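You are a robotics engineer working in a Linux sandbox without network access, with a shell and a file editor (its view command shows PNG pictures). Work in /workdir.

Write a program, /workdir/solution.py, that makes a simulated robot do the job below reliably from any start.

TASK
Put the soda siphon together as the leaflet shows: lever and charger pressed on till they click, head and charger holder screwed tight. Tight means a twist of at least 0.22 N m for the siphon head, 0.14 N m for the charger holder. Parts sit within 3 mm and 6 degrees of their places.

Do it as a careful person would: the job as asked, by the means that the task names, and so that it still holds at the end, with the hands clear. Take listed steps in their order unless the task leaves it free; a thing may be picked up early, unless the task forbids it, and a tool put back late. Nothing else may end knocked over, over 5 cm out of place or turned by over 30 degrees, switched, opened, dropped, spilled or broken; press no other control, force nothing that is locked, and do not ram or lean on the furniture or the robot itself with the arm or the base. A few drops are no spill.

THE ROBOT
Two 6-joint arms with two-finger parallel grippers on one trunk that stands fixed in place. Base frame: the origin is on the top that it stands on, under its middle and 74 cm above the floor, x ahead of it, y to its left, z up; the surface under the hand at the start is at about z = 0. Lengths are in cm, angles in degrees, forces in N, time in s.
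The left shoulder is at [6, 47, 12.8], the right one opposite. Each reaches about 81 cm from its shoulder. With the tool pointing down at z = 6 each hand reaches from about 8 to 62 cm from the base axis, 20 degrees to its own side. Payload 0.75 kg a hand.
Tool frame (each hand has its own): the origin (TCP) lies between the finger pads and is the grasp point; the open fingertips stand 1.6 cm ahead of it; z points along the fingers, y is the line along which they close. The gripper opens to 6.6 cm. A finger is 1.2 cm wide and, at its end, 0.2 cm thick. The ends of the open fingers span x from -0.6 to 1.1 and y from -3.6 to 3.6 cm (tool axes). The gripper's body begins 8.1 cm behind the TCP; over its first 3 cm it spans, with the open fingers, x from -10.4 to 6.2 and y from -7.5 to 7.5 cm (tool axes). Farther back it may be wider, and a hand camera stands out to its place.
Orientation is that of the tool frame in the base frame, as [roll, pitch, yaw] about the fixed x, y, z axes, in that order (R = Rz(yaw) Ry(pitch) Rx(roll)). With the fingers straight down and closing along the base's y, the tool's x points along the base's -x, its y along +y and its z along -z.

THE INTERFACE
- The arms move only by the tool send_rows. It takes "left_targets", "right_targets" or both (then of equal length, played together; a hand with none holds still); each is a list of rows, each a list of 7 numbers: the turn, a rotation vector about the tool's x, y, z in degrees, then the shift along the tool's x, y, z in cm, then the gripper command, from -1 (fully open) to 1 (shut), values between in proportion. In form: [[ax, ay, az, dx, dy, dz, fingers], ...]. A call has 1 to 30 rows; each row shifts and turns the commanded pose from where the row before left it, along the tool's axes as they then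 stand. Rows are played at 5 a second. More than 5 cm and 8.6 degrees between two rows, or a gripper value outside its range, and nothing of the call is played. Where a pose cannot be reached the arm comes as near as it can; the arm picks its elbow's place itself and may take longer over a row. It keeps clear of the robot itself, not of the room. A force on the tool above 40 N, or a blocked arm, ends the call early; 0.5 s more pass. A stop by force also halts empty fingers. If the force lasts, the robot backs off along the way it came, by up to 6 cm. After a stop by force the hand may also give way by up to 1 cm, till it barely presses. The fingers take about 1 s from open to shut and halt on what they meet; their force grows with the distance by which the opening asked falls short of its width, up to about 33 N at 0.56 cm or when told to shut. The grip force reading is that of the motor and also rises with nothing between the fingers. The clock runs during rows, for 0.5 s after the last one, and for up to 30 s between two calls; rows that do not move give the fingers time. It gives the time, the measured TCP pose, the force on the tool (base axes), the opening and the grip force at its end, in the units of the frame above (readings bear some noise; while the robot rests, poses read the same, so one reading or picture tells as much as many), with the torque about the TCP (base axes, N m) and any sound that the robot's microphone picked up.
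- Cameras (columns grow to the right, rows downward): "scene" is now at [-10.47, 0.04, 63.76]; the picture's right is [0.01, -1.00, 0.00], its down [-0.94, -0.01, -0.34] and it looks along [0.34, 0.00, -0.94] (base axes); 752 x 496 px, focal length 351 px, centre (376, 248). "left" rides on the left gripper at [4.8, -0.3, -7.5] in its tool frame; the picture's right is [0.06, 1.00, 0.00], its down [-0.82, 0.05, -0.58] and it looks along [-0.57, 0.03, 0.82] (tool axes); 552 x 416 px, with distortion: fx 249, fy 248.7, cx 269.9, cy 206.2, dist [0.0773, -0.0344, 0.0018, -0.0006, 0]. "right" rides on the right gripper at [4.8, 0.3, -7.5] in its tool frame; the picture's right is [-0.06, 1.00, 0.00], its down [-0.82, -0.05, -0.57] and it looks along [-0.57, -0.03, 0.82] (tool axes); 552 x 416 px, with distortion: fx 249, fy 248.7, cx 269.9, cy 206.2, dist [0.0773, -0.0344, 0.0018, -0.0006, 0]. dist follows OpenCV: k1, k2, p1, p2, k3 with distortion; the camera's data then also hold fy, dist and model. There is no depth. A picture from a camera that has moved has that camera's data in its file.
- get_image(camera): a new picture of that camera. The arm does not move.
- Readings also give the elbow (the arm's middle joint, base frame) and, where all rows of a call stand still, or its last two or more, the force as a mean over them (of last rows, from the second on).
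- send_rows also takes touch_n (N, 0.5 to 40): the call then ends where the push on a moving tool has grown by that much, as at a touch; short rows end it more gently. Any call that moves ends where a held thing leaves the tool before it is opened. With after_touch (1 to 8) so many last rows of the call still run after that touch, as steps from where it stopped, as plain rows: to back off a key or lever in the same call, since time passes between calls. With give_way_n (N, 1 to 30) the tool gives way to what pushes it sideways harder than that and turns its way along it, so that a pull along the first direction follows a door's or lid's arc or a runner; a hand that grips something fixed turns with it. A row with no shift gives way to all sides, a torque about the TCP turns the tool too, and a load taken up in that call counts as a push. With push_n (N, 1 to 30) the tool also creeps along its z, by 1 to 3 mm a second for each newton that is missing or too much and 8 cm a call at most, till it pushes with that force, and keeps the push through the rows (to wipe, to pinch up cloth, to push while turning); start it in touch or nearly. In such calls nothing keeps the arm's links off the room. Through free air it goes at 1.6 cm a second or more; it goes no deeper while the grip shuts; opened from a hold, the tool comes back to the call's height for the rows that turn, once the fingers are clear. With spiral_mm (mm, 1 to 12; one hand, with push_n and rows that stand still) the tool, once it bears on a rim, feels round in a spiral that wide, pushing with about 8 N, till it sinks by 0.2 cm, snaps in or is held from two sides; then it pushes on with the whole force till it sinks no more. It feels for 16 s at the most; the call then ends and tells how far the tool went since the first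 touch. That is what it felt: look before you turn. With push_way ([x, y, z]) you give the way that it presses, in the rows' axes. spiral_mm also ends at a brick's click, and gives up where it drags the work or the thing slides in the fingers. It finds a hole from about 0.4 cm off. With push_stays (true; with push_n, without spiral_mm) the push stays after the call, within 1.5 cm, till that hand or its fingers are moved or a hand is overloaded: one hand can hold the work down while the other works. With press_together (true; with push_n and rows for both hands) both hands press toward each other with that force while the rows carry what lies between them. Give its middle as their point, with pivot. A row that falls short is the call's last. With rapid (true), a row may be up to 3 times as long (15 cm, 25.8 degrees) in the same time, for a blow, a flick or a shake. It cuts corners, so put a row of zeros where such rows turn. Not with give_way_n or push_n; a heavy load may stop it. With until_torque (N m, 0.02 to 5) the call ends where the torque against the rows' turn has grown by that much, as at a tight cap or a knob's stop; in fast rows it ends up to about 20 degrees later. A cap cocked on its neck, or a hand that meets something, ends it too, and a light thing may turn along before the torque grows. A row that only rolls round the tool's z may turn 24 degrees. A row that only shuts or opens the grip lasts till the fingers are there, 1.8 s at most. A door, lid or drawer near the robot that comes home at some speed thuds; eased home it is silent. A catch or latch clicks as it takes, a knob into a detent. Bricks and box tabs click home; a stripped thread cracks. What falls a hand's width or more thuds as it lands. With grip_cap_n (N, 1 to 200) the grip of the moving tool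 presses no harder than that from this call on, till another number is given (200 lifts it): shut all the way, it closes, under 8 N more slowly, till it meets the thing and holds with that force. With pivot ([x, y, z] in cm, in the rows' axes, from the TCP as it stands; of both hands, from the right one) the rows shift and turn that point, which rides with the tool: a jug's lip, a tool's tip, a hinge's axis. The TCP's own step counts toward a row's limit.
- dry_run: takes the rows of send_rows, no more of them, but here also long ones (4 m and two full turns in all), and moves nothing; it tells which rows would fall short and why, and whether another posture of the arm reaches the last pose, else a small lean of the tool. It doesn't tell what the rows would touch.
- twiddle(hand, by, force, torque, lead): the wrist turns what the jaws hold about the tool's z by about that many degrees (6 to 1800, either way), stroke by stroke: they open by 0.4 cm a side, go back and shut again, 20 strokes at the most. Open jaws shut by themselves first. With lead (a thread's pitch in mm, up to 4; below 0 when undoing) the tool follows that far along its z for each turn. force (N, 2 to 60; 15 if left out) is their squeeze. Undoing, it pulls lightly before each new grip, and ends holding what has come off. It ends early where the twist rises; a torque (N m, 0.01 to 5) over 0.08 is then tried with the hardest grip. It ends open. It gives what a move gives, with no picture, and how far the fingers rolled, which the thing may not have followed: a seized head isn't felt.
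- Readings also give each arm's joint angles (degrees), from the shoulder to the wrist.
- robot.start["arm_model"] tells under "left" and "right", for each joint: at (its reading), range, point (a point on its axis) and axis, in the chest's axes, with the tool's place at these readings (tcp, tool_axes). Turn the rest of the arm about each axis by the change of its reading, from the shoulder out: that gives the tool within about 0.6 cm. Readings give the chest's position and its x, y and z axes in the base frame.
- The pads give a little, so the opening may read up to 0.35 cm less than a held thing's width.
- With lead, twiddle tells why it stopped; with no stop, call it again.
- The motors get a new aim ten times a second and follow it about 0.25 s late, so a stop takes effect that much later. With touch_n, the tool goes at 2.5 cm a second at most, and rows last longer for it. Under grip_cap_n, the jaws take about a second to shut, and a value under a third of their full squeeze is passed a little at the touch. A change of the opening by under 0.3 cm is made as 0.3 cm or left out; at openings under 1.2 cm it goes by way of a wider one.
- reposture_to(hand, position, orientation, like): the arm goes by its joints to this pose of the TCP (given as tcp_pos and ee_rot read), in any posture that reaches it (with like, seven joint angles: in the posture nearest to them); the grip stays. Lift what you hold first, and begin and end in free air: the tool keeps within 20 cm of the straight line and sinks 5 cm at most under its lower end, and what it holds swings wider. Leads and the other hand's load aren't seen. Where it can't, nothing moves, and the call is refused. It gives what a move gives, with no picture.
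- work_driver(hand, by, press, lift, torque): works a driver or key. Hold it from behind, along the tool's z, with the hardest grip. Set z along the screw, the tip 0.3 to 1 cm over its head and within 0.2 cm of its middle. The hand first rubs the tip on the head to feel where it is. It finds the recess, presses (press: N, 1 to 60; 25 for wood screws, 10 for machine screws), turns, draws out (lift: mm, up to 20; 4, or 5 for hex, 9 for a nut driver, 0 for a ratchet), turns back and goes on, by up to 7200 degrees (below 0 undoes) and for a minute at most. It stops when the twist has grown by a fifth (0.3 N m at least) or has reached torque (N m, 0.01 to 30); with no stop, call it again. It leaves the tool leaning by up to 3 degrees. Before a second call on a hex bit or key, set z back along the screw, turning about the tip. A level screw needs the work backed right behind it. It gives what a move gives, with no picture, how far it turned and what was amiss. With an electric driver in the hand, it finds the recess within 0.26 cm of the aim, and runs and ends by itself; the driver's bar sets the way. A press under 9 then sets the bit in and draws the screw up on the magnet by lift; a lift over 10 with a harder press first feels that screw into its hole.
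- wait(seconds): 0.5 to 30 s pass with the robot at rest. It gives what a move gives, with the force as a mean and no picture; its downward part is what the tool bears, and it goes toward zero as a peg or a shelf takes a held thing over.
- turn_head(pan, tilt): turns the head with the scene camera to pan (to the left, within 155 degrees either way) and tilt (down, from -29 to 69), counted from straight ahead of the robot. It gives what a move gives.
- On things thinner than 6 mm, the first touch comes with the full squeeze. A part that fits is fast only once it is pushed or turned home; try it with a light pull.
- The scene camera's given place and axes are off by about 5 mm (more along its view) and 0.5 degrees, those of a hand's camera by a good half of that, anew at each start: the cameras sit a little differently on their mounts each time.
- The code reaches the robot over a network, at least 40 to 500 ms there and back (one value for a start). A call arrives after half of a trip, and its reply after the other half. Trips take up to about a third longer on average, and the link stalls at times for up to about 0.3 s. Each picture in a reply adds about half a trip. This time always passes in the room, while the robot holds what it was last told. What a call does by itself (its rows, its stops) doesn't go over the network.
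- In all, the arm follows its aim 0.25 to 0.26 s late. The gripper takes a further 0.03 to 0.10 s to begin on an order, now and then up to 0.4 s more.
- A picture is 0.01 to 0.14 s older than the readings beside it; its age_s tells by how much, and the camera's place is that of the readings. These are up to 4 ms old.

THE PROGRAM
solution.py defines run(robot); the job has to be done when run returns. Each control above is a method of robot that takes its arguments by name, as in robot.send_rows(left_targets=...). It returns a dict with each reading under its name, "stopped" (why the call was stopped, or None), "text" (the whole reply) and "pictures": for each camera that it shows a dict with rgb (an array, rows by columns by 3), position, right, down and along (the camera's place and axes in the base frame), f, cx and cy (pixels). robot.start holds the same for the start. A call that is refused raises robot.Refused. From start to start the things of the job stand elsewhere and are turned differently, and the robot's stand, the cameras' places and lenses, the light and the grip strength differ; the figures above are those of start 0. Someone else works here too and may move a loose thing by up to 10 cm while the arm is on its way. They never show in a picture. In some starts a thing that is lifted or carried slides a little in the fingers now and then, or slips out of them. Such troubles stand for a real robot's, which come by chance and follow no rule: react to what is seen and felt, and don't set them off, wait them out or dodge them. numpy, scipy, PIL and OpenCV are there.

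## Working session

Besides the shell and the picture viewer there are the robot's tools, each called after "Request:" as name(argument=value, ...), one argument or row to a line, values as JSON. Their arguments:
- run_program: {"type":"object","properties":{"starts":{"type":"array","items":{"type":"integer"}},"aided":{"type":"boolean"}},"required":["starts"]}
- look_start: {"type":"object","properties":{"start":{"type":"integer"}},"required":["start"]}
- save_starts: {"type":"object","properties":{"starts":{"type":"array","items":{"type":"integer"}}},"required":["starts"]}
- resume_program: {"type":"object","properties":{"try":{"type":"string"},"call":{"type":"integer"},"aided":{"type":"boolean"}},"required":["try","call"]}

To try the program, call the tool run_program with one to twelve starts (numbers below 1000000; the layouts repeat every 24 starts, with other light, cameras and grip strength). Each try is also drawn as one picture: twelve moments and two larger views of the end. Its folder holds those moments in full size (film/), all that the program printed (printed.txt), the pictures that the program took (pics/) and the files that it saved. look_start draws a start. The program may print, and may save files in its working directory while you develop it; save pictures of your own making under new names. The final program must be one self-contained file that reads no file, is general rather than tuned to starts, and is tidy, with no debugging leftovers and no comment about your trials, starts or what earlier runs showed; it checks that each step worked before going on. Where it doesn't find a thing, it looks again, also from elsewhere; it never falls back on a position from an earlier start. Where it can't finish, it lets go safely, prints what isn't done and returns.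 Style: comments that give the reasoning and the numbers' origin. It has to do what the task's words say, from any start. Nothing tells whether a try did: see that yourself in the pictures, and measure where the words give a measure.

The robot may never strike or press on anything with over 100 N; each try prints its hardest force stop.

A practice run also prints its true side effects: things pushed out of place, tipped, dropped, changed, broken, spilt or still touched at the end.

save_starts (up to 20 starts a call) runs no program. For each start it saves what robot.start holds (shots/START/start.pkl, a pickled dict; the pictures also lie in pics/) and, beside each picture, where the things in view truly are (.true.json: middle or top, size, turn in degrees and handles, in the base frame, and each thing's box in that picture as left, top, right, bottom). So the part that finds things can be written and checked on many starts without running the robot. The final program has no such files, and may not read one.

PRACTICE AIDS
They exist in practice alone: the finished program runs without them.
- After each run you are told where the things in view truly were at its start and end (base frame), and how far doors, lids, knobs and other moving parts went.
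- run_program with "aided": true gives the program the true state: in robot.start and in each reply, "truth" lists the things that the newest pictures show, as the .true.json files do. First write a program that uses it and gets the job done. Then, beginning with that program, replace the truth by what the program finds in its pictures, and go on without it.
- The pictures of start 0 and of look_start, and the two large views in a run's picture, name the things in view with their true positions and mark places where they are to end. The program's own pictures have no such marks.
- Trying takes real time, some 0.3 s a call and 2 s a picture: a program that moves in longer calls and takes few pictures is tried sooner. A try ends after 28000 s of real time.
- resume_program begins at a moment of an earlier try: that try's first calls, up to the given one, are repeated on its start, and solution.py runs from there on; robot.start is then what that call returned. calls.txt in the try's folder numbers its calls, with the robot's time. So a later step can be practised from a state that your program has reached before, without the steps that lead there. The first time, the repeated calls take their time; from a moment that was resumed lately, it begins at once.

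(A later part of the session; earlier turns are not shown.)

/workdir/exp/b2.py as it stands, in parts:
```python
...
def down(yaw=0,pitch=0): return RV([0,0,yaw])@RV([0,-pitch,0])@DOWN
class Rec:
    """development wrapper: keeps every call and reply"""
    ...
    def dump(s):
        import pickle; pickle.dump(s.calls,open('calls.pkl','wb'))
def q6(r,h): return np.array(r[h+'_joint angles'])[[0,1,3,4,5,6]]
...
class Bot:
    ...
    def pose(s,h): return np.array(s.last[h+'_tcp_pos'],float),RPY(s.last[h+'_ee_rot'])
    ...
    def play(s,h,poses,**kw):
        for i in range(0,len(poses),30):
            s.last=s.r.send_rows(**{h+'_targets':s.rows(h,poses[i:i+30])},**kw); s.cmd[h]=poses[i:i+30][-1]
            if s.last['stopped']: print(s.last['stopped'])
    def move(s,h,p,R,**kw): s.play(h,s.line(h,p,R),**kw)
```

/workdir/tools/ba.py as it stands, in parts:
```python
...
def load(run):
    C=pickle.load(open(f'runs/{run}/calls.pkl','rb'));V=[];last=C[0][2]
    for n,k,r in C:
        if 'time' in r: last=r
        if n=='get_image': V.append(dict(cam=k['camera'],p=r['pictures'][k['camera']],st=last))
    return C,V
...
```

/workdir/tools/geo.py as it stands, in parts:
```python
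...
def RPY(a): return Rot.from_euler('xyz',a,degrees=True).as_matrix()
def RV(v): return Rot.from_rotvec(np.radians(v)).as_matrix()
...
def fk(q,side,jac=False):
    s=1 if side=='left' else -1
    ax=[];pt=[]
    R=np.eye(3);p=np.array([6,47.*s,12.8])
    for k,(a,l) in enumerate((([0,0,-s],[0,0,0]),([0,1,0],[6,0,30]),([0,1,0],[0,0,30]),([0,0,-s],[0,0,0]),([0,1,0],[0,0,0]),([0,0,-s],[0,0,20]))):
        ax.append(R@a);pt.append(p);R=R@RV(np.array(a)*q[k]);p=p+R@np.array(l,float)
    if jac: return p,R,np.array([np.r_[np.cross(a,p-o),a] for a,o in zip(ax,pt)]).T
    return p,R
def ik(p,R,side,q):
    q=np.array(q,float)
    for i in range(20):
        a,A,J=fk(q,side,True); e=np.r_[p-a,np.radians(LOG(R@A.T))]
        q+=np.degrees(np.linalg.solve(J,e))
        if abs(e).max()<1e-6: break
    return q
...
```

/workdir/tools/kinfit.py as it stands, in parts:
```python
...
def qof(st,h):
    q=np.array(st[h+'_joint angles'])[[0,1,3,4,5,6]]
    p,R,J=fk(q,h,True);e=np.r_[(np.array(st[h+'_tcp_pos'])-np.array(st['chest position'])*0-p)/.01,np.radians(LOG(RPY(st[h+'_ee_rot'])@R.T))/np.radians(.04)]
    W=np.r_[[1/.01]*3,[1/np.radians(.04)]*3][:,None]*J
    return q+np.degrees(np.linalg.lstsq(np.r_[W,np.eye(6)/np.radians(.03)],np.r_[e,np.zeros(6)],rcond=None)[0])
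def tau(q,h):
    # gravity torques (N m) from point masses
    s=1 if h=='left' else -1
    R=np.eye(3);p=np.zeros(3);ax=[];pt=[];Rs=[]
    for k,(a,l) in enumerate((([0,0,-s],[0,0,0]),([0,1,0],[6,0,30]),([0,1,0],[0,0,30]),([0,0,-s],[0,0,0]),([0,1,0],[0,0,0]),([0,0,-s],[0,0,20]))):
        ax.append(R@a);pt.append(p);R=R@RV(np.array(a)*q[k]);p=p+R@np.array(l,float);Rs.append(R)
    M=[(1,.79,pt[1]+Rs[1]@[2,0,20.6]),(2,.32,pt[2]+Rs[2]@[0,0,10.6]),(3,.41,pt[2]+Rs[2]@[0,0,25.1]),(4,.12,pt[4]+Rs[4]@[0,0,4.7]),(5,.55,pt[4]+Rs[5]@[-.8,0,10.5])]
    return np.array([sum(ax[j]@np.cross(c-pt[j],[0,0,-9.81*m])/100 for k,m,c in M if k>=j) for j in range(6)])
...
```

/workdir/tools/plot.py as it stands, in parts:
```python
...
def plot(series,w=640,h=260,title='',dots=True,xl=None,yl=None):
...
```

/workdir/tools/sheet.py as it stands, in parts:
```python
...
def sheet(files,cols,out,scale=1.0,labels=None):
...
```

```bash
cd /workdir; cat tools/epi.py; cat tools/tab.py; cat tools/kinfit.py; cat tools/sheet.py tools/plot.py
```

```text
import sys,pickle,time,os
sys.path.insert(0,'tools')
from geo import *
from ba import load,feats
from kinfit import qof,tau
from scipy.optimize import least_squares
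def prep(run):
    f=f'runs/{run}/epi.pkl'
    if os.path.exists(f): return pickle.load(open(f,'rb'))
    C,V=load(run);V=[v for v in V if v['cam']!='scene'];feats(V);M={}
    for i,a in enumerate(V):
        h=a['cam'];a['q']=qof(a['st'],h);a['tau']=tau(a['q'],h);p,R=fk(a['q'],h);a['mt']=R.T@(a['p']['position']-p);a['mR']=R.T@camR(a['p'])
        for j in range(i):
            b=V[j];S=a['d']@b['d'].T
            m=S.argmax(1);s1=S.max(1);back=S.argmax(0);S[np.arange(len(m)),m]=0;s2=S.max(1)
            ok=(back[m]==np.arange(len(m)))&(np.sqrt(np.maximum(2-2*s1,0))<.78*np.sqrt(2-2*s2))
            M[i,j]=(np.where(ok)[0],m[ok])
    for v in V: del v['d']
    out=(V,M,C[0][2]['truth']);pickle.dump(out,open(f,'wb'));return out
def poses(V,x,idx,mount):
    R=[];t=[]
    for i in idx:
        v=V[i];h=v['cam'];y=x[:len(x)//2] if h=='left' else x[len(x)//2:]
        q=v['q']+y[:6]
        if len(y)>12: q=q+np.r_[0,y[12:17]]*v['tau']
        p,A=fk(q,h)
        if len(y)>17: p=p+y[17:20]
        R.append(A@RV(y[6:9])@mount[h][1]);t.append(p+A@(mount[h][0]+y[9:12]))
    return np.array(R),np.array(t)
def cal(V,M,idx,n=12,x0=None):
    mount={h:(np.mean([v['mt'] for v in V if v['cam']==h],0),Rot.from_matrix([v['mR'] for v in V if v['cam']==h]).mean().as_matrix()) for h in('left','right')}
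    I=[];J=[];A=[];B=[]
    for a,i in enumerate(idx):
        for b,j in enumerate(idx):
            if (i,j) in M and np.linalg.norm(V[i]['t']-V[j]['t'])>4:
                k,l=M[i,j];I+=[a]*len(k);J+=[b]*len(k);A.append(V[i]['b'][k]);B.append(V[j]['b'][l])
    I=np.array(I);J=np.array(J);A=np.concatenate(A);B=np.concatenate(B)
    S=np.tile(np.r_[2,.8,.8,4,2,4,.3,.3,.3,.3,.3,.3,.3,.5,1,1,1,.5,.5,.5][:n],2)
    def err(x):
        R,t=poses(V,x,idx,mount);u=np.einsum('nij,nj->ni',R[I],A);w=np.einsum('nij,nj->ni',R[J],B);d=t[I]-t[J]
        nu=np.cross(d,u);nw=np.cross(d,w);return 250*(nu*w).sum(1)/np.sqrt((nu*nu).sum(1)+(nw*nw).sum(1))
    x=np.zeros(2*n) if x0 is None else x0
    for sc in(20,10,5,3,2,1,.7,.5,.5,.5,.5,.5):
        e=err(x);Jm=np.array([(err(x+1e-4*d)-e)/1e-4 for d in np.eye(2*n)]).T
        w=1/(1+(e/sc/1.5)**2)**2/sc**2*.3
        H=Jm.T@(Jm*w[:,None])+np.diag(1/S**2);x=x-np.linalg.solve(H,Jm.T@(w*e)+x/S**2)
    return x,mount,e,np.sqrt(np.diag(np.linalg.inv(H)))
def check(V,x,mount,truth):
    T={o['name']:np.array(o['centre']) for o in truth};R,t=poses(V,x,range(len(V)),mount);out={}
    for v,Rv,tv in zip(V,R,t):
        p=v['p'];H,S,Vv=cv2.cvtColor(p['rgb'],cv2.COLOR_RGB2HSV).astype(int).transpose(2,0,1)
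        for name,P,m,rad in(('g',T['gasket'],((H<8)|(H>172))&(S>130)&(Vv>50),1.4),('b',T['soda siphon bottle']+[0,0,7.7],(Vv<70),1.1)):
            Q=(P-tv)@Rv
            if Q[2]<6 or abs(Q[:2]/Q[2]).max()>.9: continue
            u=proj(p,P,Rv,tv);r=rad*p['f']/Q[2]
            if (tv-P)[2]/np.linalg.norm(tv-P)<.6: continue
            n,lab,st,c=cv2.connectedComponentsWithStats(m.astype(np.uint8))
            for k in range(1,n):
                if name=='g' and np.linalg.norm(c[k]-u)<p['f']*1.3/Q[2] and 1.7*r<max(st[k,2:4])<2.7*r and st[k,4]>1.8*r*r:
                    Mo=cv2.moments(cv2.convexHull(np.argwhere(lab==k)[:,::-1].astype(np.float32)))
                    from ba import undist
                    d=Rv@np.r_[undist(p,np.array([Mo['m10'],Mo['m01']])/Mo['m00'])[0],1];X=tv+d*(P[2]-tv[2])/d[2]
                    out.setdefault(name+v['cam'],[]).append((X-P)[:2])
    for k,o in out.items(): print('      ',k,len(o),'mean',np.median(o,0),'sd',1.48*np.median(abs(o-np.median(o,0)),0))
if __name__=='__main__':
  for run in sys.argv[1:]:
    V,M,truth=prep(run);full=list(range(27))+list(range(39,66))
    for n in(12,17,20):
        x,mount,e,sd=cal(V,M,full,n);print(run,n,len(e),(abs(e)<1).sum(),np.median(abs(e[abs(e)<2])).round(3));print('  ',x[:n]);print('  ',x[n:]);check(V,x,mount,truth)
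        if n==12: xf=x;print('   sd',sd)
    for k in range(3):
        idx=list(range(k,26,3))+list(range(39+k,65,3));x,mount,e,sd=cal(V,M,idx);print('  sub',(abs(e)<1).sum(),x-xf);check(V,x,mount,truth)
import json,pickle,sys
for s in range(0,40):
    t=json.load(open(f'shots/{s}/pics/000_scene.true.json'))['things']
    d=pickle.load(open(f'shots/{s}/start.pkl','rb'))
    print('== ',s,d['head pan, tilt'],d['left_tcp_pos'],d['right_tcp_pos'],d['chest position'],d['pictures']['scene']['position'], d['arm_model']['left']['point'][1])
    if s<26:
      for o in t: print('   ',o['name'].ljust(20),o['centre'],o['size'],o['yaw'],o['tilt'])
import sys,pickle
sys.path.insert(0,'tools')
from geo import *
from scipy.optimize import least_squares
def qof(st,h):
    q=np.array(st[h+'_joint angles'])[[0,1,3,4,5,6]]
    p,R,J=fk(q,h,True);e=np.r_[(np.array(st[h+'_tcp_pos'])-np.array(st['chest position'])*0-p)/.01,np.radians(LOG(RPY(st[h+'_ee_rot'])@R.T))/np.radians(.04)]
    W=np.r_[[1/.01]*3,[1/np.radians(.04)]*3][:,None]*J
    return q+np.degrees(np.linalg.lstsq(np.r_[W,np.eye(6)/np.radians(.03)],np.r_[e,np.zeros(6)],rcond=None)[0])
def tau(q,h):
    # gravity torques (N m) from point masses
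    s=1 if h=='left' else -1
    R=np.eye(3);p=np.zeros(3);ax=[];pt=[];Rs=[]
    for k,(a,l) in enumerate((([0,0,-s],[0,0,0]),([0,1,0],[6,0,30]),([0,1,0],[0,0,30]),([0,0,-s],[0,0,0]),([0,1,0],[0,0,0]),([0,0,-s],[0,0,20]))):
        ax.append(R@a);pt.append(p);R=R@RV(np.array(a)*q[k]);p=p+R@np.array(l,float);Rs.append(R)
    M=[(1,.79,pt[1]+Rs[1]@[2,0,20.6]),(2,.32,pt[2]+Rs[2]@[0,0,10.6]),(3,.41,pt[2]+Rs[2]@[0,0,25.1]),(4,.12,pt[4]+Rs[4]@[0,0,4.7]),(5,.55,pt[4]+Rs[5]@[-.8,0,10.5])]
    return np.array([sum(ax[j]@np.cross(c-pt[j],[0,0,-9.81*m])/100 for k,m,c in M if k>=j) for j in range(6)])
def fit(run,mode):
    V=[v for v in pickle.load(open(f'runs/{run}/ba.pkl','rb'))[0] if v['n']>=45]
    for v in V:
        if v['cam']=='scene': continue
        h=v['cam'];v['q']=qof(v['st'],h);v['tau']=tau(v['q'],h)
        p,R=fk(v['q'],h);v['mt']=R.T@(v['p']['position']-p);v['mR']=R.T@camR(v['p'])
    M={h:(np.mean([v['mt'] for v in V if v['cam']==h],0),Rot.from_matrix([v['mR'] for v in V if v['cam']==h]).mean().as_matrix()) for h in('left','right')}
    def res(x):
        A=RV(x[:3]);r=[];pr=[]
        for v in V:
            Rt=A@v['R'];tt=x[6]*A@v['t']+x[3:6]
            if v['cam']=='scene': pr+=list(LOG(Rt@camR(v['p']).T)/.5/2.2)+list((tt-v['p']['position'])/.5/2.2);continue
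            h=v['cam'];y=x[7:31] if h=='left' else x[31:55]
            p,R=fk(v['q']+y[:6]+y[6:12]*v['tau'],h)
            if mode==2: p=p+y[18:21]
            r+=list(LOG(Rt@(R@RV(y[12:15])@M[h][1]).T)/.1)+list((tt-p-R@(M[h][0]+y[15:18]))/.05)
        S=np.r_[[4]*6,np.array([1e-3,1,2,3,5,5])*(1 if mode else 1e-4),[.3]*3,[.3]*3,[1]*6]
        return np.r_[r,pr,x[7:]/np.r_[S,S]]
    x0=np.zeros(55);x0[6]=1
    s=least_squares(res,x0,loss='soft_l1');x=s.x;n=sum(v['cam']!='scene' for v in V);r=s.fun[:6*n].reshape(n,6)
    print(run,mode,'G',x[:7],'rms deg',np.sqrt((r[:,:3]**2).mean(0))*.1,'cm',np.sqrt((r[:,3:]**2).mean(0))*.05,'cost',round(s.cost))
    for y in(x[7:31],x[31:55]): print('   off',y[:6],'sag',y[6:12],'mount',y[12:18],y[18:21])
    return V,x,r,M
if __name__=='__main__':
  for run in sys.argv[1:]:
    for mode in(0,1,2): V,x,r,M=fit(run,mode)
  print(M)
import cv2,sys,numpy as np
def sheet(files,cols,out,scale=1.0,labels=None):
    ims=[cv2.imread(f) if isinstance(f,str) else f for f in files]
    ims=[cv2.resize(i,None,fx=scale,fy=scale,interpolation=cv2.INTER_AREA if scale<1 else cv2.INTER_CUBIC) for i in ims]
    h=max(i.shape[0] for i in ims); w=max(i.shape[1] for i in ims)
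    rows=(len(ims)+cols-1)//cols
    S=np.zeros((rows*h,cols*w,3),np.uint8)
    for k,i in enumerate(ims):
        r,c=divmod(k,cols); S[r*h:r*h+i.shape[0],c*w:c*w+i.shape[1]]=i
        if labels: 
            cv2.putText(S,str(labels[k]),(c*w+4,r*h+16),0,0.5,(0,0,0),3);cv2.putText(S,str(labels[k]),(c*w+4,r*h+16),0,0.5,(0,255,255),1)
    cv2.imwrite(out,S)
if __name__=='__main__':
    out=sys.argv[1];cols=int(sys.argv[2]);sc=float(sys.argv[3]);f=sys.argv[4:]
    sheet(f,cols,out,sc,[x.split('/')[-1][:-4] if len(set(y.split('/')[-1] for y in f))>1 else x.split('/')[1] for x in f])
import cv2,numpy as np
COL=[(200,0,0),(0,140,0),(0,0,220),(0,140,200),(160,0,160),(120,120,0),(0,0,0)]
def plot(series,w=640,h=260,title='',dots=True,xl=None,yl=None):
    im=np.full((h,w,3),255,np.uint8);X=np.concatenate([s[0] for s in series]);Y=np.concatenate([s[1] for s in series])
    x0,x1=xl or (X.min(),X.max());y0,y1=yl or (Y.min(),Y.max())
    f=lambda x,y:np.stack([40+(np.array(x)-x0)/(x1-x0+1e-9)*(w-50),h-20-(np.array(y)-y0)/(y1-y0+1e-9)*(h-30)],-1).astype(np.int32)
    def ticks(a,b):
        s=10**np.floor(np.log10((b-a)/4+1e-9));s*=[1,2,5,10][np.searchsorted([1.5,3,7],(b-a)/6/s)];return np.arange(np.ceil(a/s)*s,b+1e-9,s)
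    for y in ticks(y0,y1): p=f([x0,x1],[y,y]);cv2.line(im,tuple(p[0]),tuple(p[1]),(225,)*3);cv2.putText(im,'%.3g'%round(y,6),(0,p[0][1]+4),0,.38,(0,0,0))
    for x in ticks(x0,x1): p=f([x,x],[y0,y1]);cv2.line(im,tuple(p[0]),tuple(p[1]),(225,)*3);cv2.putText(im,'%.3g'%round(x,6),(p[0][0]-8,h-5),0,.38,(0,0,0))
    for k,s in enumerate(series):
        p=f(s[0],s[1])
        if len(s)<3: cv2.polylines(im,[p],False,COL[k%7],1,cv2.LINE_AA)
        if dots:
            for q in p: cv2.circle(im,tuple(q),2,COL[k%7],-1)
    cv2.putText(im,title,(45,14),0,.5,(0,0,0));return im
```

View /workdir/start0/pics/000_scene.png

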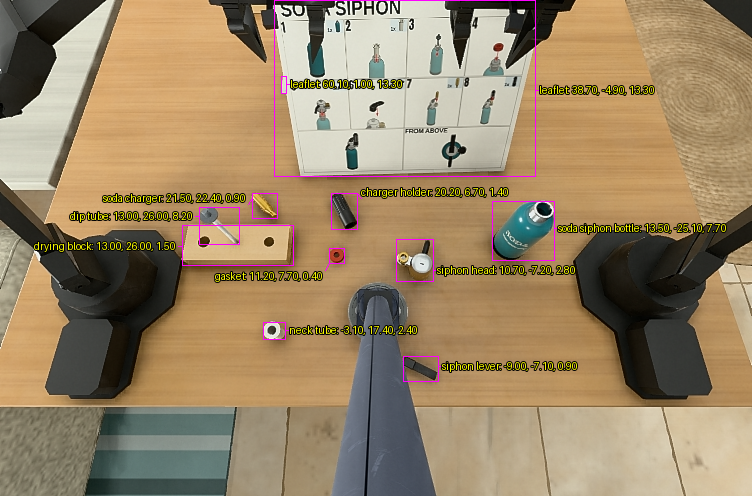

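```bash
cd /workdir; cat tools/ba.py | head -40; ls runs/004_start0 runs/004_start0/pics runs/005_start3/pics; python3 tools/tab.py | head -230 | awk '{$1=$1};1' | cut -c1-110 | grep -v leaflet | head -12
```

```text
import sys,pickle,time
sys.path.insert(0,'tools')
from geo import *
from scipy.sparse import lil_matrix,coo_matrix
from scipy.sparse.linalg import spsolve
import scipy.sparse as sp
def load(run):
    C=pickle.load(open(f'runs/{run}/calls.pkl','rb'));V=[];last=C[0][2]
    for n,k,r in C:
        if 'time' in r: last=r
        if n=='get_image': V.append(dict(cam=k['camera'],p=r['pictures'][k['camera']],st=last))
    return C,V
def undist(p,uv):
    K=np.array([[p['f'],0,p['cx']],[0,p.get('fy',p['f']),p['cy']],[0,0,1]])
    return cv2.undistortPointsIter(uv.reshape(-1,1,2).astype(float),K,np.array(p.get('dist',np.zeros(5)),float),None,None,(3,30,1e-9)).reshape(-1,2)
def feats(V):
    sift=cv2.SIFT_create(2500,contrastThreshold=0.012,enable_precise_upscale=True)
    masks={}
    for c in('left','right'):
        g=np.percentile([v['p']['rgb'].max(2) for v in V if v['cam']==c],75,axis=0)
        masks[c]=255-cv2.dilate((g<90).astype(np.uint8)*255,np.ones((13,13)))
    for v in V:
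        g=cv2.cvtColor(v['p']['rgb'],cv2.COLOR_RGB2GRAY)
        k,d=sift.detectAndCompute(g,masks.get(v['cam']))
        v['uv']=np.array([x.pt for x in k]);d/=d.sum(1,keepdims=True)+1e-6;v['d']=np.sqrt(d);v['xy']=undist(v['p'],v['uv'])
        v['R']=camR(v['p']);v['t']=np.array(v['p']['position'])
        b=np.c_[v['xy'],np.ones(len(k))];v['b']=b/np.linalg.norm(b,axis=1,keepdims=True)
def match(V,tol):
    E=[]
    for i,a in enumerate(V):
        for j in range(i):
            b=V[j];S=a['d']@b['d'].T
            m=S.argmax(1);s1=S.max(1);back=S.argmax(0);S[np.arange(len(m)),m]=0;s2=S.max(1)
            ok=(back[m]==np.arange(len(m)))&(np.sqrt(np.maximum(2-2*s1,0))<.8*np.sqrt(2-2*s2))
            I=np.where(ok)[0];J=m[ok]
            u=a['b'][I]@a['R'].T;w=b['b'][J]@b['R'].T;t=a['t']-b['t']
            if np.linalg.norm(t)>4:
                n=np.cross(t,u);n/=np.linalg.norm(n,axis=1,keepdims=True);k=abs((n*w).sum(1))<tol
            else: k=(u*w).sum(1)>np.cos(.3)
            I,J=I[k],J[k]
runs/004_start0:
calls.txt
film
film.png
log.pkl
pics
printed.txt
solution.py

runs/004_start0/pics:
000_left.json
000_left.png
000_right.json
000_right.png
000_scene.json
000_scene.png
002_left.json
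002_left.png
006_left.json
006_left.png
008_left.json
008_left.png
010_left.json
010_left.png
013_left.json
013_left.png
015_left.json
015_left.png
017_left.json
017_left.png
021_right.json
021_right.png
023_right.json
023_right.png
026_right.json
026_right.png
028_right.json
028_right.png
030_right.json
030_right.png
032_right.json
032_right.png

runs/005_start3/pics:
000_left.json
000_left.png
000_right.json
000_right.png
000_scene.json
000_scene.png
007_left.json
007_left.png
009_left.json
009_left.png
012_left.json
012_left.png
013_scene.json
013_scene.png
018_right.json
018_right.png
020_right.json
020_right.png
023_right.json
023_right.png
025_right.json
025_right.png
028_right.json
028_right.png
030_right.json
030_right.png
034_right.json
034_right.png
036_right.json
036_right.png
039_right.json
039_right.png
041_right.json
041_right.png
045_right.json
045_right.png
048_right.json
048_right.png
051_right.json
051_right.png
053_right.json
053_right.png
057_right.json
057_right.png
059_right.json
059_right.png
064_left.json
064_left.png
067_left.json
067_left.png
070_left.json
070_left.png
073_left.json
073_left.png
076_left.json
076_left.png
079_left.json
079_left.png
082_left.json
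082_left.png
085_left.json
085_left.png
== 0 [0.4, 70.1] [33.01, 12.86, 26.44] [32.01, -15.23, 26.44] [-0.02, 0.01, 12.8] [-1.047e+01 4.000e-02 6.376e
soda siphon bottle [13.5, -25.1, 7.7] [6.3, 6.3, 15.4] -128.0 0
neck tube [-3.1, 17.4, 2.4] [2.8, 2.6, 4.8] 15.0 0
dip tube [13.0, 26.0, 8.2] [2.8, 2.8, 15.3] -90.0 0
gasket [11.2, 7.7, 0.4] [2.8, 2.6, 0.8] 19.0 0
siphon head [10.7, -7.2, 2.8] [6.6, 7.9, 5.5] 72.0 0
siphon lever [-9.0, -7.1, 0.9] [1.6, 6.1, 1.7] 155.0 0
soda charger [21.5, 22.4, 0.9] [1.8, 1.8, 6.5] -135.0 90
charger holder [20.2, 6.7, 1.4] [2.7, 2.7, 7.0] -153.0 90
drying block [13.0, 26.0, 1.5] [19.0, 7.0, 3.0] -90.0 0
== 1 [20.1, 60.5] [30.43, 41.87, 26.59] [30.08, -46.97, 32.61] [-0.01, -0.01, 12.81] [-9.64 2.32 64.79] [6.0, 
soda siphon bottle [20.0, 7.6, 7.7] [6.3, 6.3, 15.4] 100.0 0
```

```bash
cd /workdir; python3 tools/sheet.py view/a.png 3 1 $(ls runs/005_start3/pics/0[1-5][0-9]_right.png | head -12); python3 tools/sheet.py view/b.png 3 1 $(ls runs/005_start3/pics/0[1-5][0-9]_right.png | tail -4) $(ls runs/005_start3/pics/0[6-8]*_left.png)
```

```text
(no output)
```

View /workdir/view/a.png

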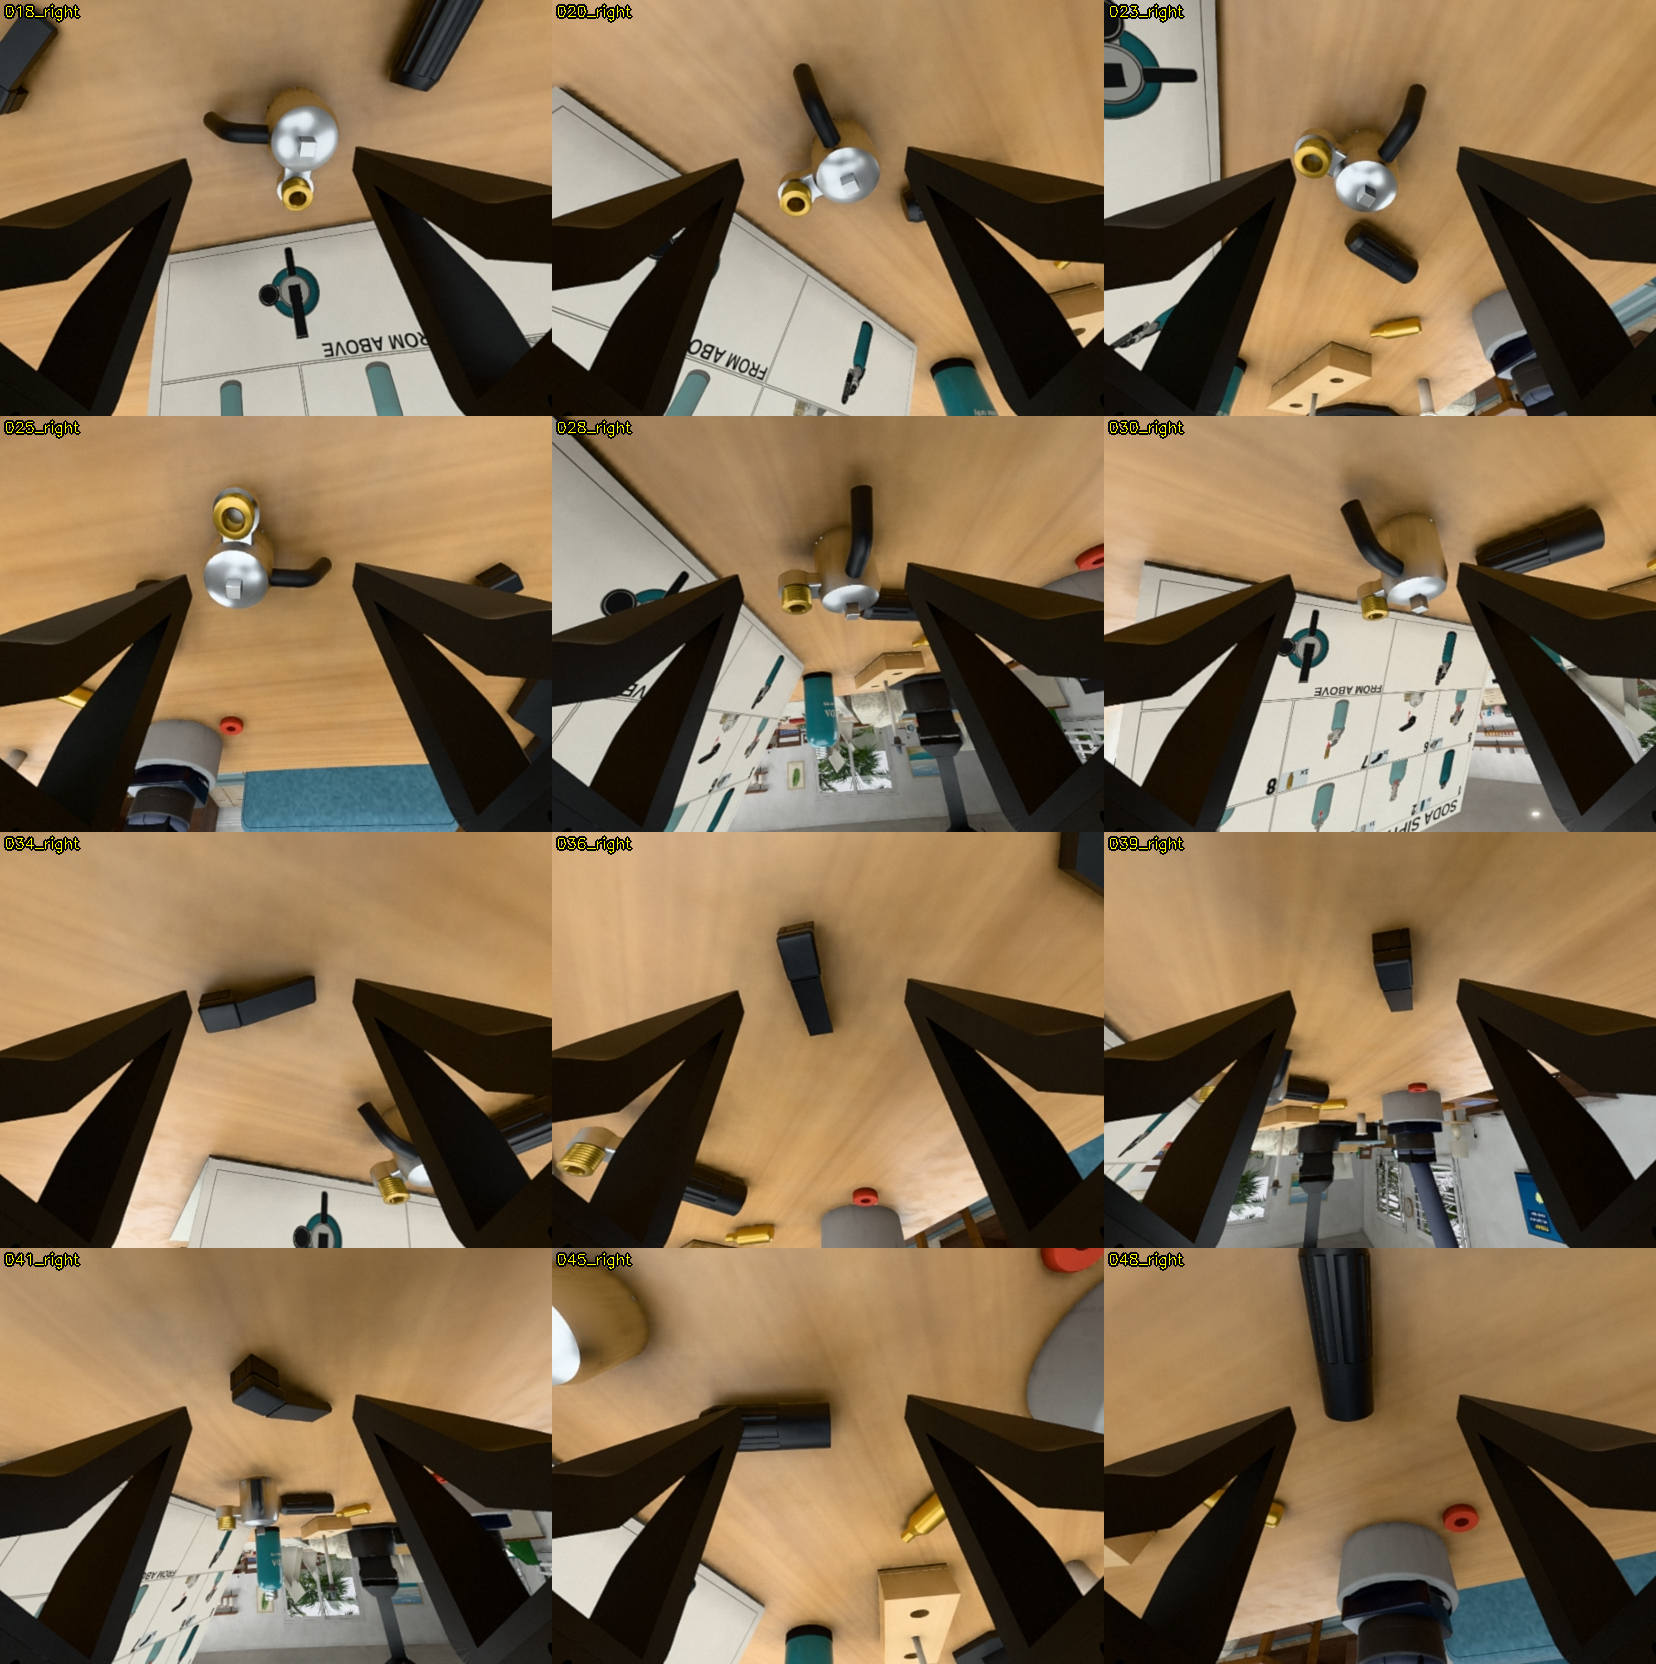

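View /workdir/view/b.png

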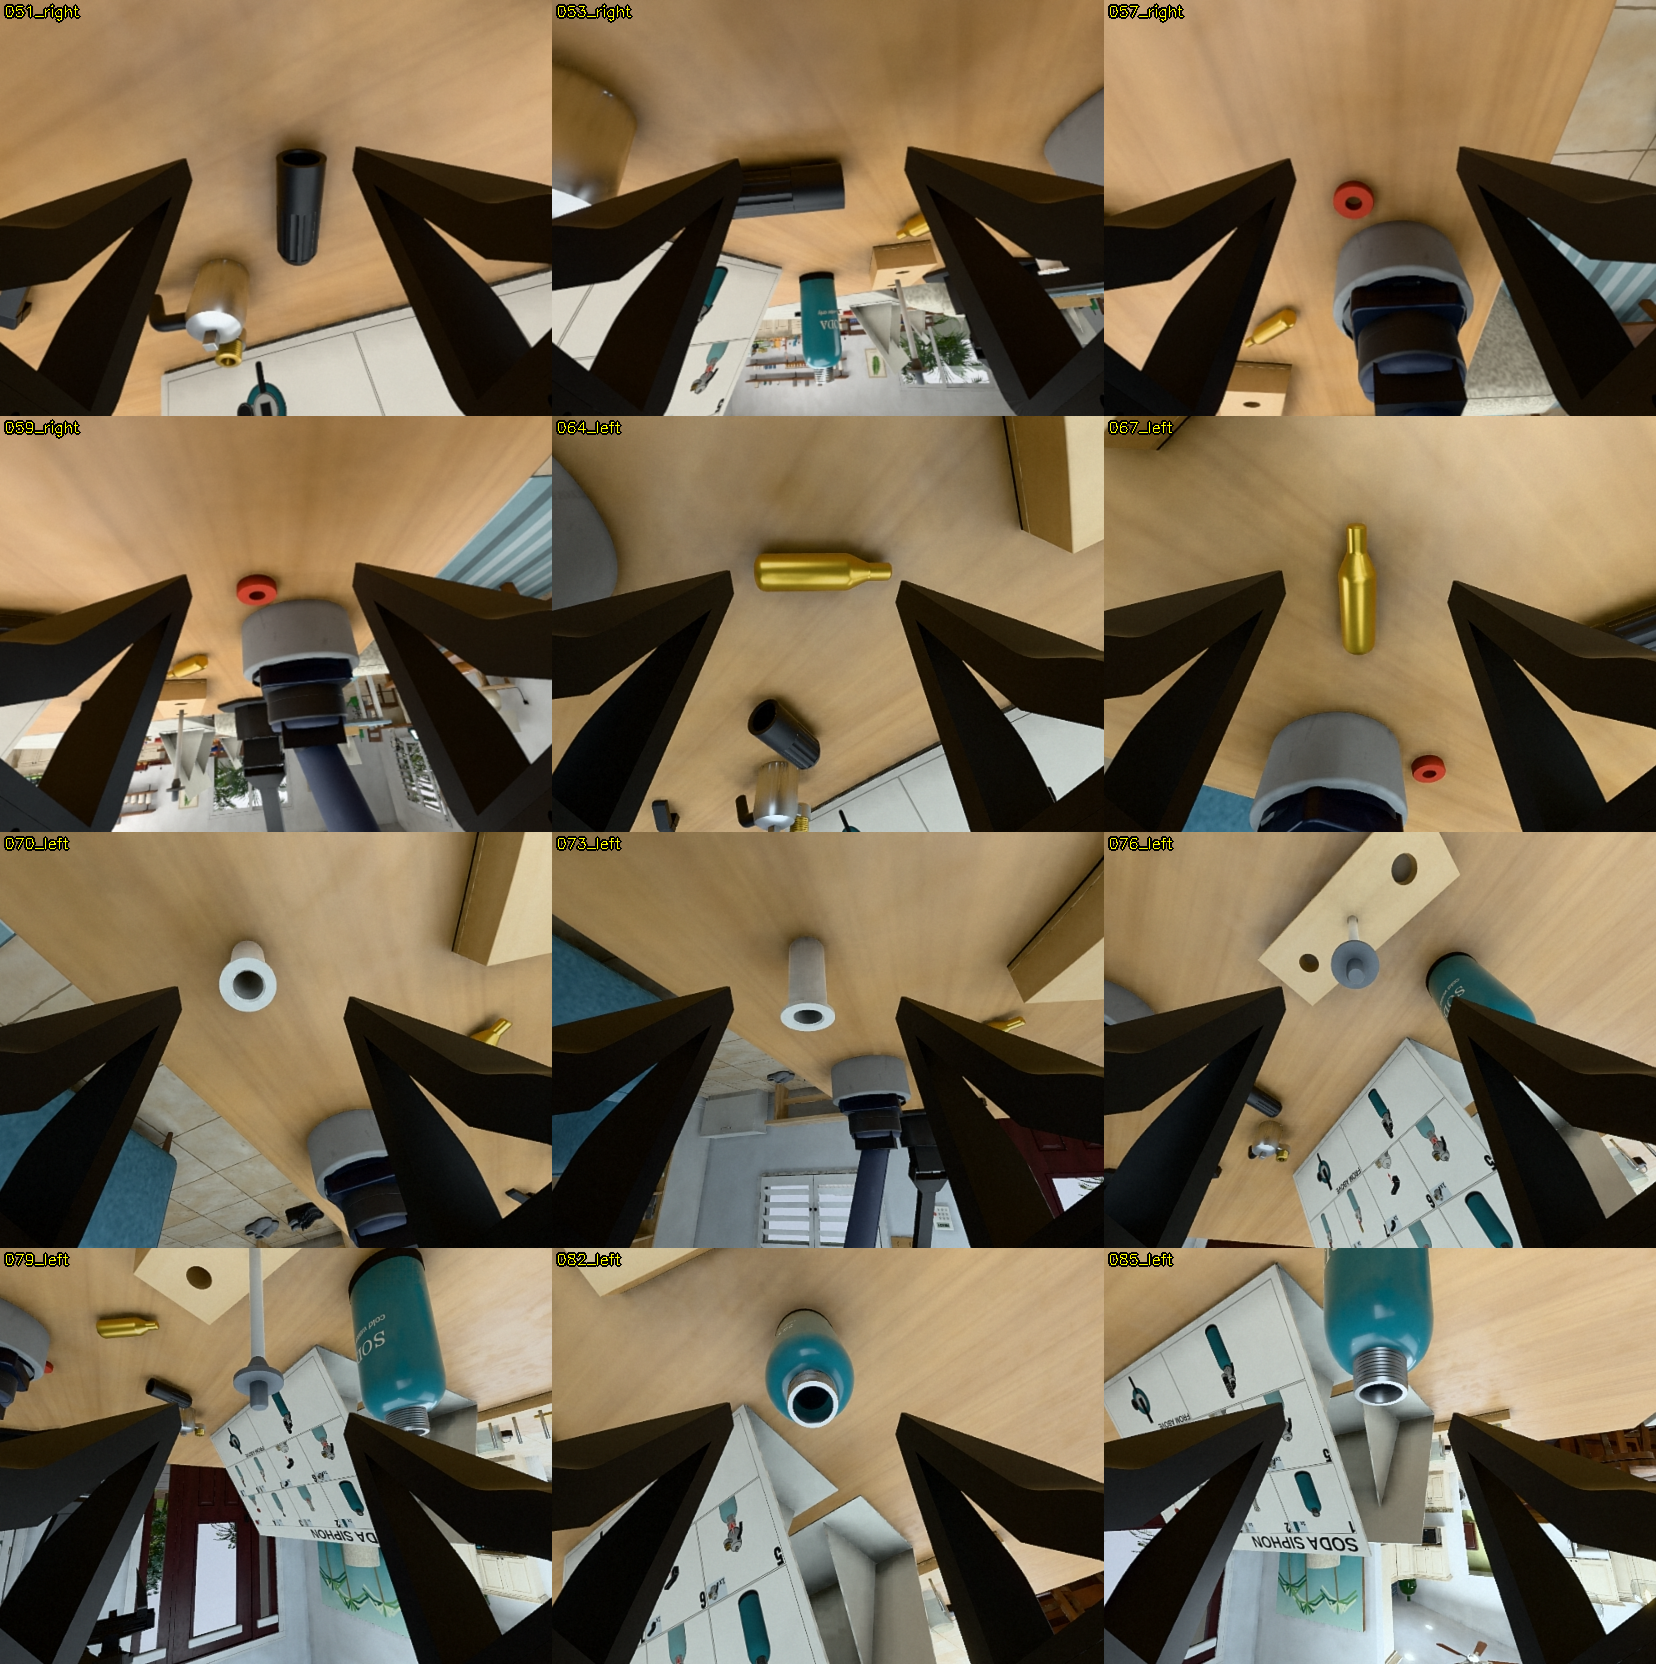

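```bash
cd /workdir; cat > tools/lag.py <<'E'
import sys,pickle
sys.path.insert(0,'tools')
from geo import *
from kinfit import qof,tau
from plot import plot
from sheet import sheet
D=[]
for run in sys.argv[1:]:
    C=pickle.load(open(f'runs/{run}/calls.pkl','rb'));st=C[0][2]
    cmd={h:[np.array(st[h+'_tcp_pos']),RPY(st[h+'_ee_rot'])] for h in('left','right')}
    for n,k,r in C[1:]:
        if n!='send_rows': continue
        for h in cmd:
            if h+'_targets' in k:
                p,R=cmd[h]
                for row in k[h+'_targets']: p=p+R@row[3:6];R=R@RV(row[:3])
                cmd[h]=[p,R];q=qof(r,h);e=ik(p,R,h,q)-q;J=fk(q,h,True)[2]
                t=J.T@np.r_[np.array(r[h+'_force'])/100,r[h+'_torque']]
                D.append(np.r_[e,t,tau(q,h),q,h=='left'])
D=np.array(D);print(len(D));ims=[]
for j in range(6):
    ims.append(plot([(D[D[:,-1]==s,j],D[D[:,-1]==s,6+j],0) for s in(0,1)],500,300,f'j{j+1} torque vs lag'))
sheet(ims,3,'view/a.png')
E
python3 tools/lag.py 007_start11; python3 - <<'E'
import pickle
C=pickle.load(open('/workdir/runs/007_start11/calls.pkl','rb'))
for n,k,r in C[:12]:
    if n=='send_rows': print(r['text']);break
E
```

```text
90
time: 1.8
left_tcp_pos: [15.16, 29.79, 30.0]
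left_ee_rot: [179.9, 0.3, 135.8]
left_force: [5.0, -7.5, 7.1]
left_torque: [-0.27, -0.07, 0.02]
left_gripper_width: 6.59
left_grasp_force: 0.1
left_joint angles: [62.1, -29.2, 0.0, 103.6, -0.1, 105.5, 17.8]
left_elbow: [1.59, 55.41, 41.9]
right_tcp_pos: [28.46, -5.65, 26.37]
right_ee_rot: [-179.4, -0.4, -179.9]
right_force: [-1.7, -4.0, -3.2]
right_torque: [0.27, -0.11, 0.05]
right_gripper_width: 6.59
right_grasp_force: 0.0
right_joint angles: [61.5, 26.8, 0.0, 44.9, 0.1, 109.1, 61.3]
right_elbow: [14.99, -30.51, 36.91]
left joints allow a turn about the tool's z of: [190.0, -150.0]
chest position: [-0.0, -0.01, 12.79]
chest axes: [[1.0, 0.0, 0.0], [0.0, 1.0, 0.0], [0.0, 0.0, 1.0]]
head pan, tilt: [-5.8, 68.8]
```

View /workdir/view/a.png

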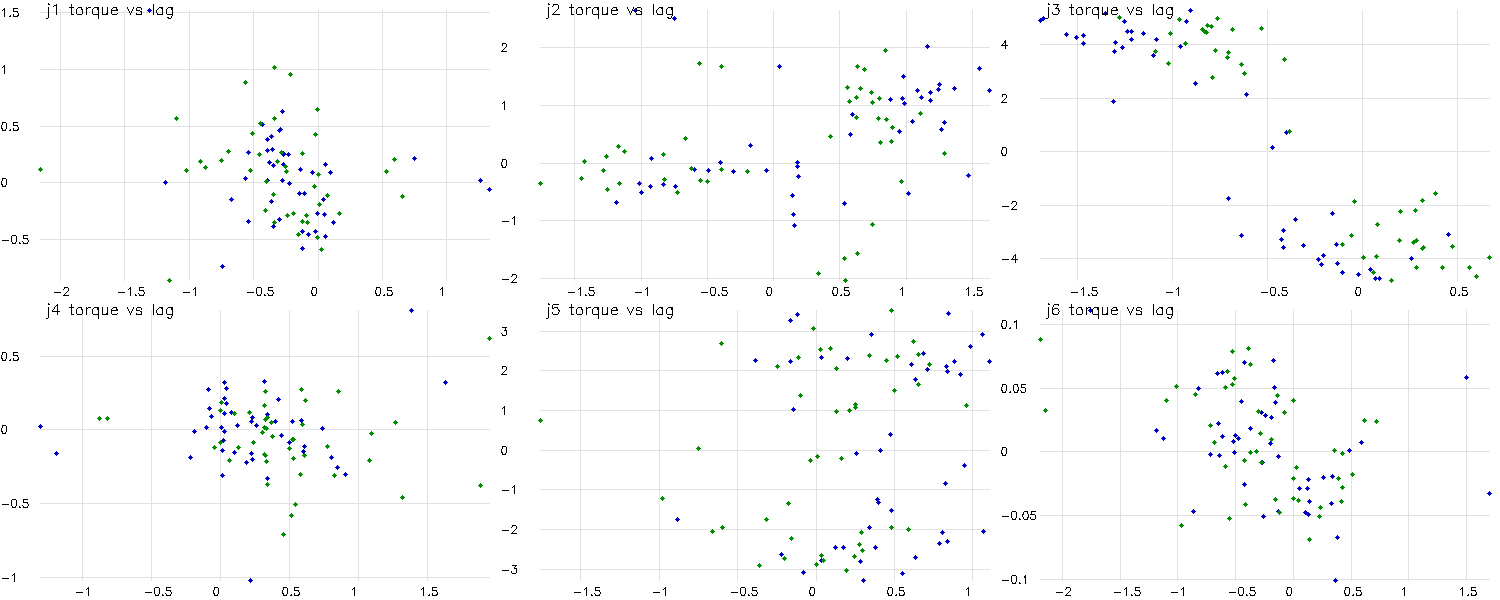

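```bash
cd /workdir; cat exp/b2.py > solution.py; cat >> solution.py <<'E'
import pickle
def run(robot):
    robot=Rec(robot); out=[]
    try: go_all(robot,out)
    finally: pickle.dump(out,open('id.pkl','wb'))
def go_all(robot,out):
    b=Bot(robot)
    for h,s in(('left',1),('right',-1)): b.move(h,[15,s*30,30],down(-s*45))
    b.move('left',[32,50,30],down(0))
    h='right'
    for n,(p,R) in enumerate((([17,-6,22],down(60)),([14,-14,24],down(80,45)))):
        b.move(h,np.array(p)+[0,-3,1],R)
        b.last=robot.reposture_to(hand=h,position=list(p),orientation=list(Rot.from_matrix(R).as_euler('xyz',degrees=True))); print(b.last['text'][-200:])
        b.cmd[h]=(np.array(p,float),R)
        q0=ik(np.array(p,float),R,h,q6(b.last,h))
        def go(offs,tag):
            b.play(h,[fk(q0+o,h) for o in offs]); rd(offs[-1],tag)
        def rd(o,tag):
            q=ik(*b.pose(h),h,q0); out.append((n,tag,b.last['time'],o+np.zeros(6),q-q0,q0,b.last[h+'_force'],b.last[h+'_torque'],b.last.get(h+'_mean force')))
        rd(np.zeros(6),'init')
        sg=np.array([.7,1,-.7,1,.7,1.])
        for a in list(np.arange(0,3.1,.3))+list(np.arange(2.7,-3.1,-.3))+list(np.arange(-2.7,0.1,.3)): go([a*sg],'ramp')
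        a0=0
        for a in(3,-3,0):
            go([(a0+a)/2*sg,a*sg],'step');a0=a
            for k in range(4): b.last=robot.wait(seconds=.5*2**k); rd(a*sg,'wait')
        for a in(.5,-.5,1,-1,1.5,-1.5,2,-2):
            go([a*sg]*2+[0*sg],'pulse')
        if n==0:
          for j in range(6):
            u=np.eye(6)[j]
            for a in(2.5,0,-2.5,0): go([a*u]*3,f'j{j}')
E
```

```text
(no output)
```

Request:
run_program(
  starts=[3,11],
)

```text
start 3: the program ran to its end; ended at 218 s after 159 calls; force stops 0; side effects: none; picture: runs/009_start3/film.png
truly, at the start (base frame, cm): soda siphon bottle middle [32.3, 24.8, 7.7], turned -67.0 degrees; neck tube middle [0.7, 23.1, 2.4], turned -118.0 degrees; dip tube middle [18.6, 24.6, 8.2], turned -108.0 degrees; gasket middle [3.1, -7.2, 0.4], turned -175.0 degrees; siphon head middle [24.2, -15.8, 2.8], turned -14.0 degrees; siphon lever middle [17.5, -28.5, 0.9], turned 33.0 degrees; soda charger middle [12.5, 7.4, 0.9], turned 38.0 degrees; charger holder middle [19.3, -5.6, 1.4], turned 156.0 degrees; drying block middle [18.6, 24.6, 1.5], turned -108.0 degrees
truly, at the end (base frame, cm): soda siphon bottle middle [32.3, 24.8, 7.7], turned -67.0 degrees; neck tube middle [0.7, 23.1, 2.4], turned -118.0 degrees; dip tube middle [18.6, 24.6, 8.2], turned -108.0 degrees; gasket middle [3.1, -7.2, 0.4], turned -175.0 degrees; siphon head middle [24.2, -15.8, 2.8], turned -14.0 degrees; siphon lever middle [17.5, -28.5, 0.9], turned 33.0 degrees; soda charger middle [12.5, 7.4, 0.9], turned 38.0 degrees; charger holder middle [19.3, -5.6, 1.4], turned 156.0 degrees; leaflet middle [42.6, -6.0, 13.3], turned -90.0 degrees; drying block middle [18.6, 24.6, 1.5], turned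 -108.0 degrees
8, 12.8, 0.0, 75.8, -0.1, 92.4, 14.9]
right_elbow: [9.31, -34.99, 40.68]
chest position: [0.0, 0.01, 12.79]
chest axes: [[1.0, 0.0, 0.0], [0.0, 1.0, 0.0], [0.0, 0.0, 1.0]]
head pan, tilt: [-6.5, 66.1]
, -30.5, 0.0, 128.1, 6.7, 38.9, -9.6]
right_elbow: [3.21, -56.68, 41.73]
chest position: [0.0, 0.01, 12.79]
chest axes: [[1.0, 0.0, 0.0], [0.0, 1.0, 0.0], [0.0, 0.0, 1.0]]
head pan, tilt: [-6.5, 66.1]

start 11: the program ran to its end; ended at 198 s after 159 calls; force stops 0; side effects: none; picture: runs/009_start11/film.png
truly, at the start (base frame, cm): soda siphon bottle middle [21.8, 2.5, 7.7], turned 109.0 degrees; neck tube middle [28.8, 29.8, 2.4], turned 21.0 degrees; dip tube middle [15.9, 17.7, 8.2], turned -89.0 degrees; gasket middle [26.7, 13.5, 0.4], turned -166.0 degrees; siphon head middle [21.5, -20.5, 2.8], turned -31.0 degrees; siphon lever middle [26.8, -9.2, 0.9], turned 83.0 degrees; soda charger middle [6.7, 23.2, 0.9], turned -178.0 degrees; charger holder middle [16.6, -9.1, 1.4], turned 178.0 degrees; leaflet middle [42.8, -2.2, 13.3], turned -87.0 degrees; drying block middle [15.9, 17.7, 1.5], turned -89.0 degrees; leaflet middle [65.1, -4.0, 13.3], turned 90.0 degrees
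truly, at the end (base frame, cm): soda siphon bottle middle [21.8, 2.5, 7.7], turned 109.0 degrees; neck tube middle [28.8, 29.8, 2.4], turned 21.0 degrees; dip tube middle [15.9, 17.7, 8.2], turned -89.0 degrees; gasket middle [26.7, 13.5, 0.4], turned -166.0 degrees; siphon head middle [21.5, -20.5, 2.8], turned -31.0 degrees; siphon lever middle [26.8, -9.2, 0.9], turned 83.0 degrees; soda charger middle [6.7, 23.2, 0.9], turned -178.0 degrees; charger holder middle [16.6, -9.1, 1.4], turned 178.0 degrees; leaflet middle [42.8, -2.2, 13.3], turned -87.0 degrees; drying block middle [15.9, 17.7, 1.5], turned -89.0 degrees
 12.9, 0.0, 75.7, -0.1, 92.2, 14.8]
right_elbow: [9.29, -34.89, 40.71]
chest position: [-0.0, -0.01, 12.79]
chest axes: [[1.0, 0.0, 0.0], [0.0, 1.0, 0.0], [0.0, 0.0, 1.0]]
head pan, tilt: [-5.8, 68.8]
-30.4, 0.0, 128.0, 7.6, 39.0, -10.7]
right_elbow: [3.09, -56.7, 41.69]
chest position: [-0.0, -0.01, 12.79]
chest axes: [[1.0, 0.0, 0.0], [0.0, 1.0, 0.0], [0.0, 0.0, 1.0]]
head pan, tilt: [-5.8, 68.8]
```

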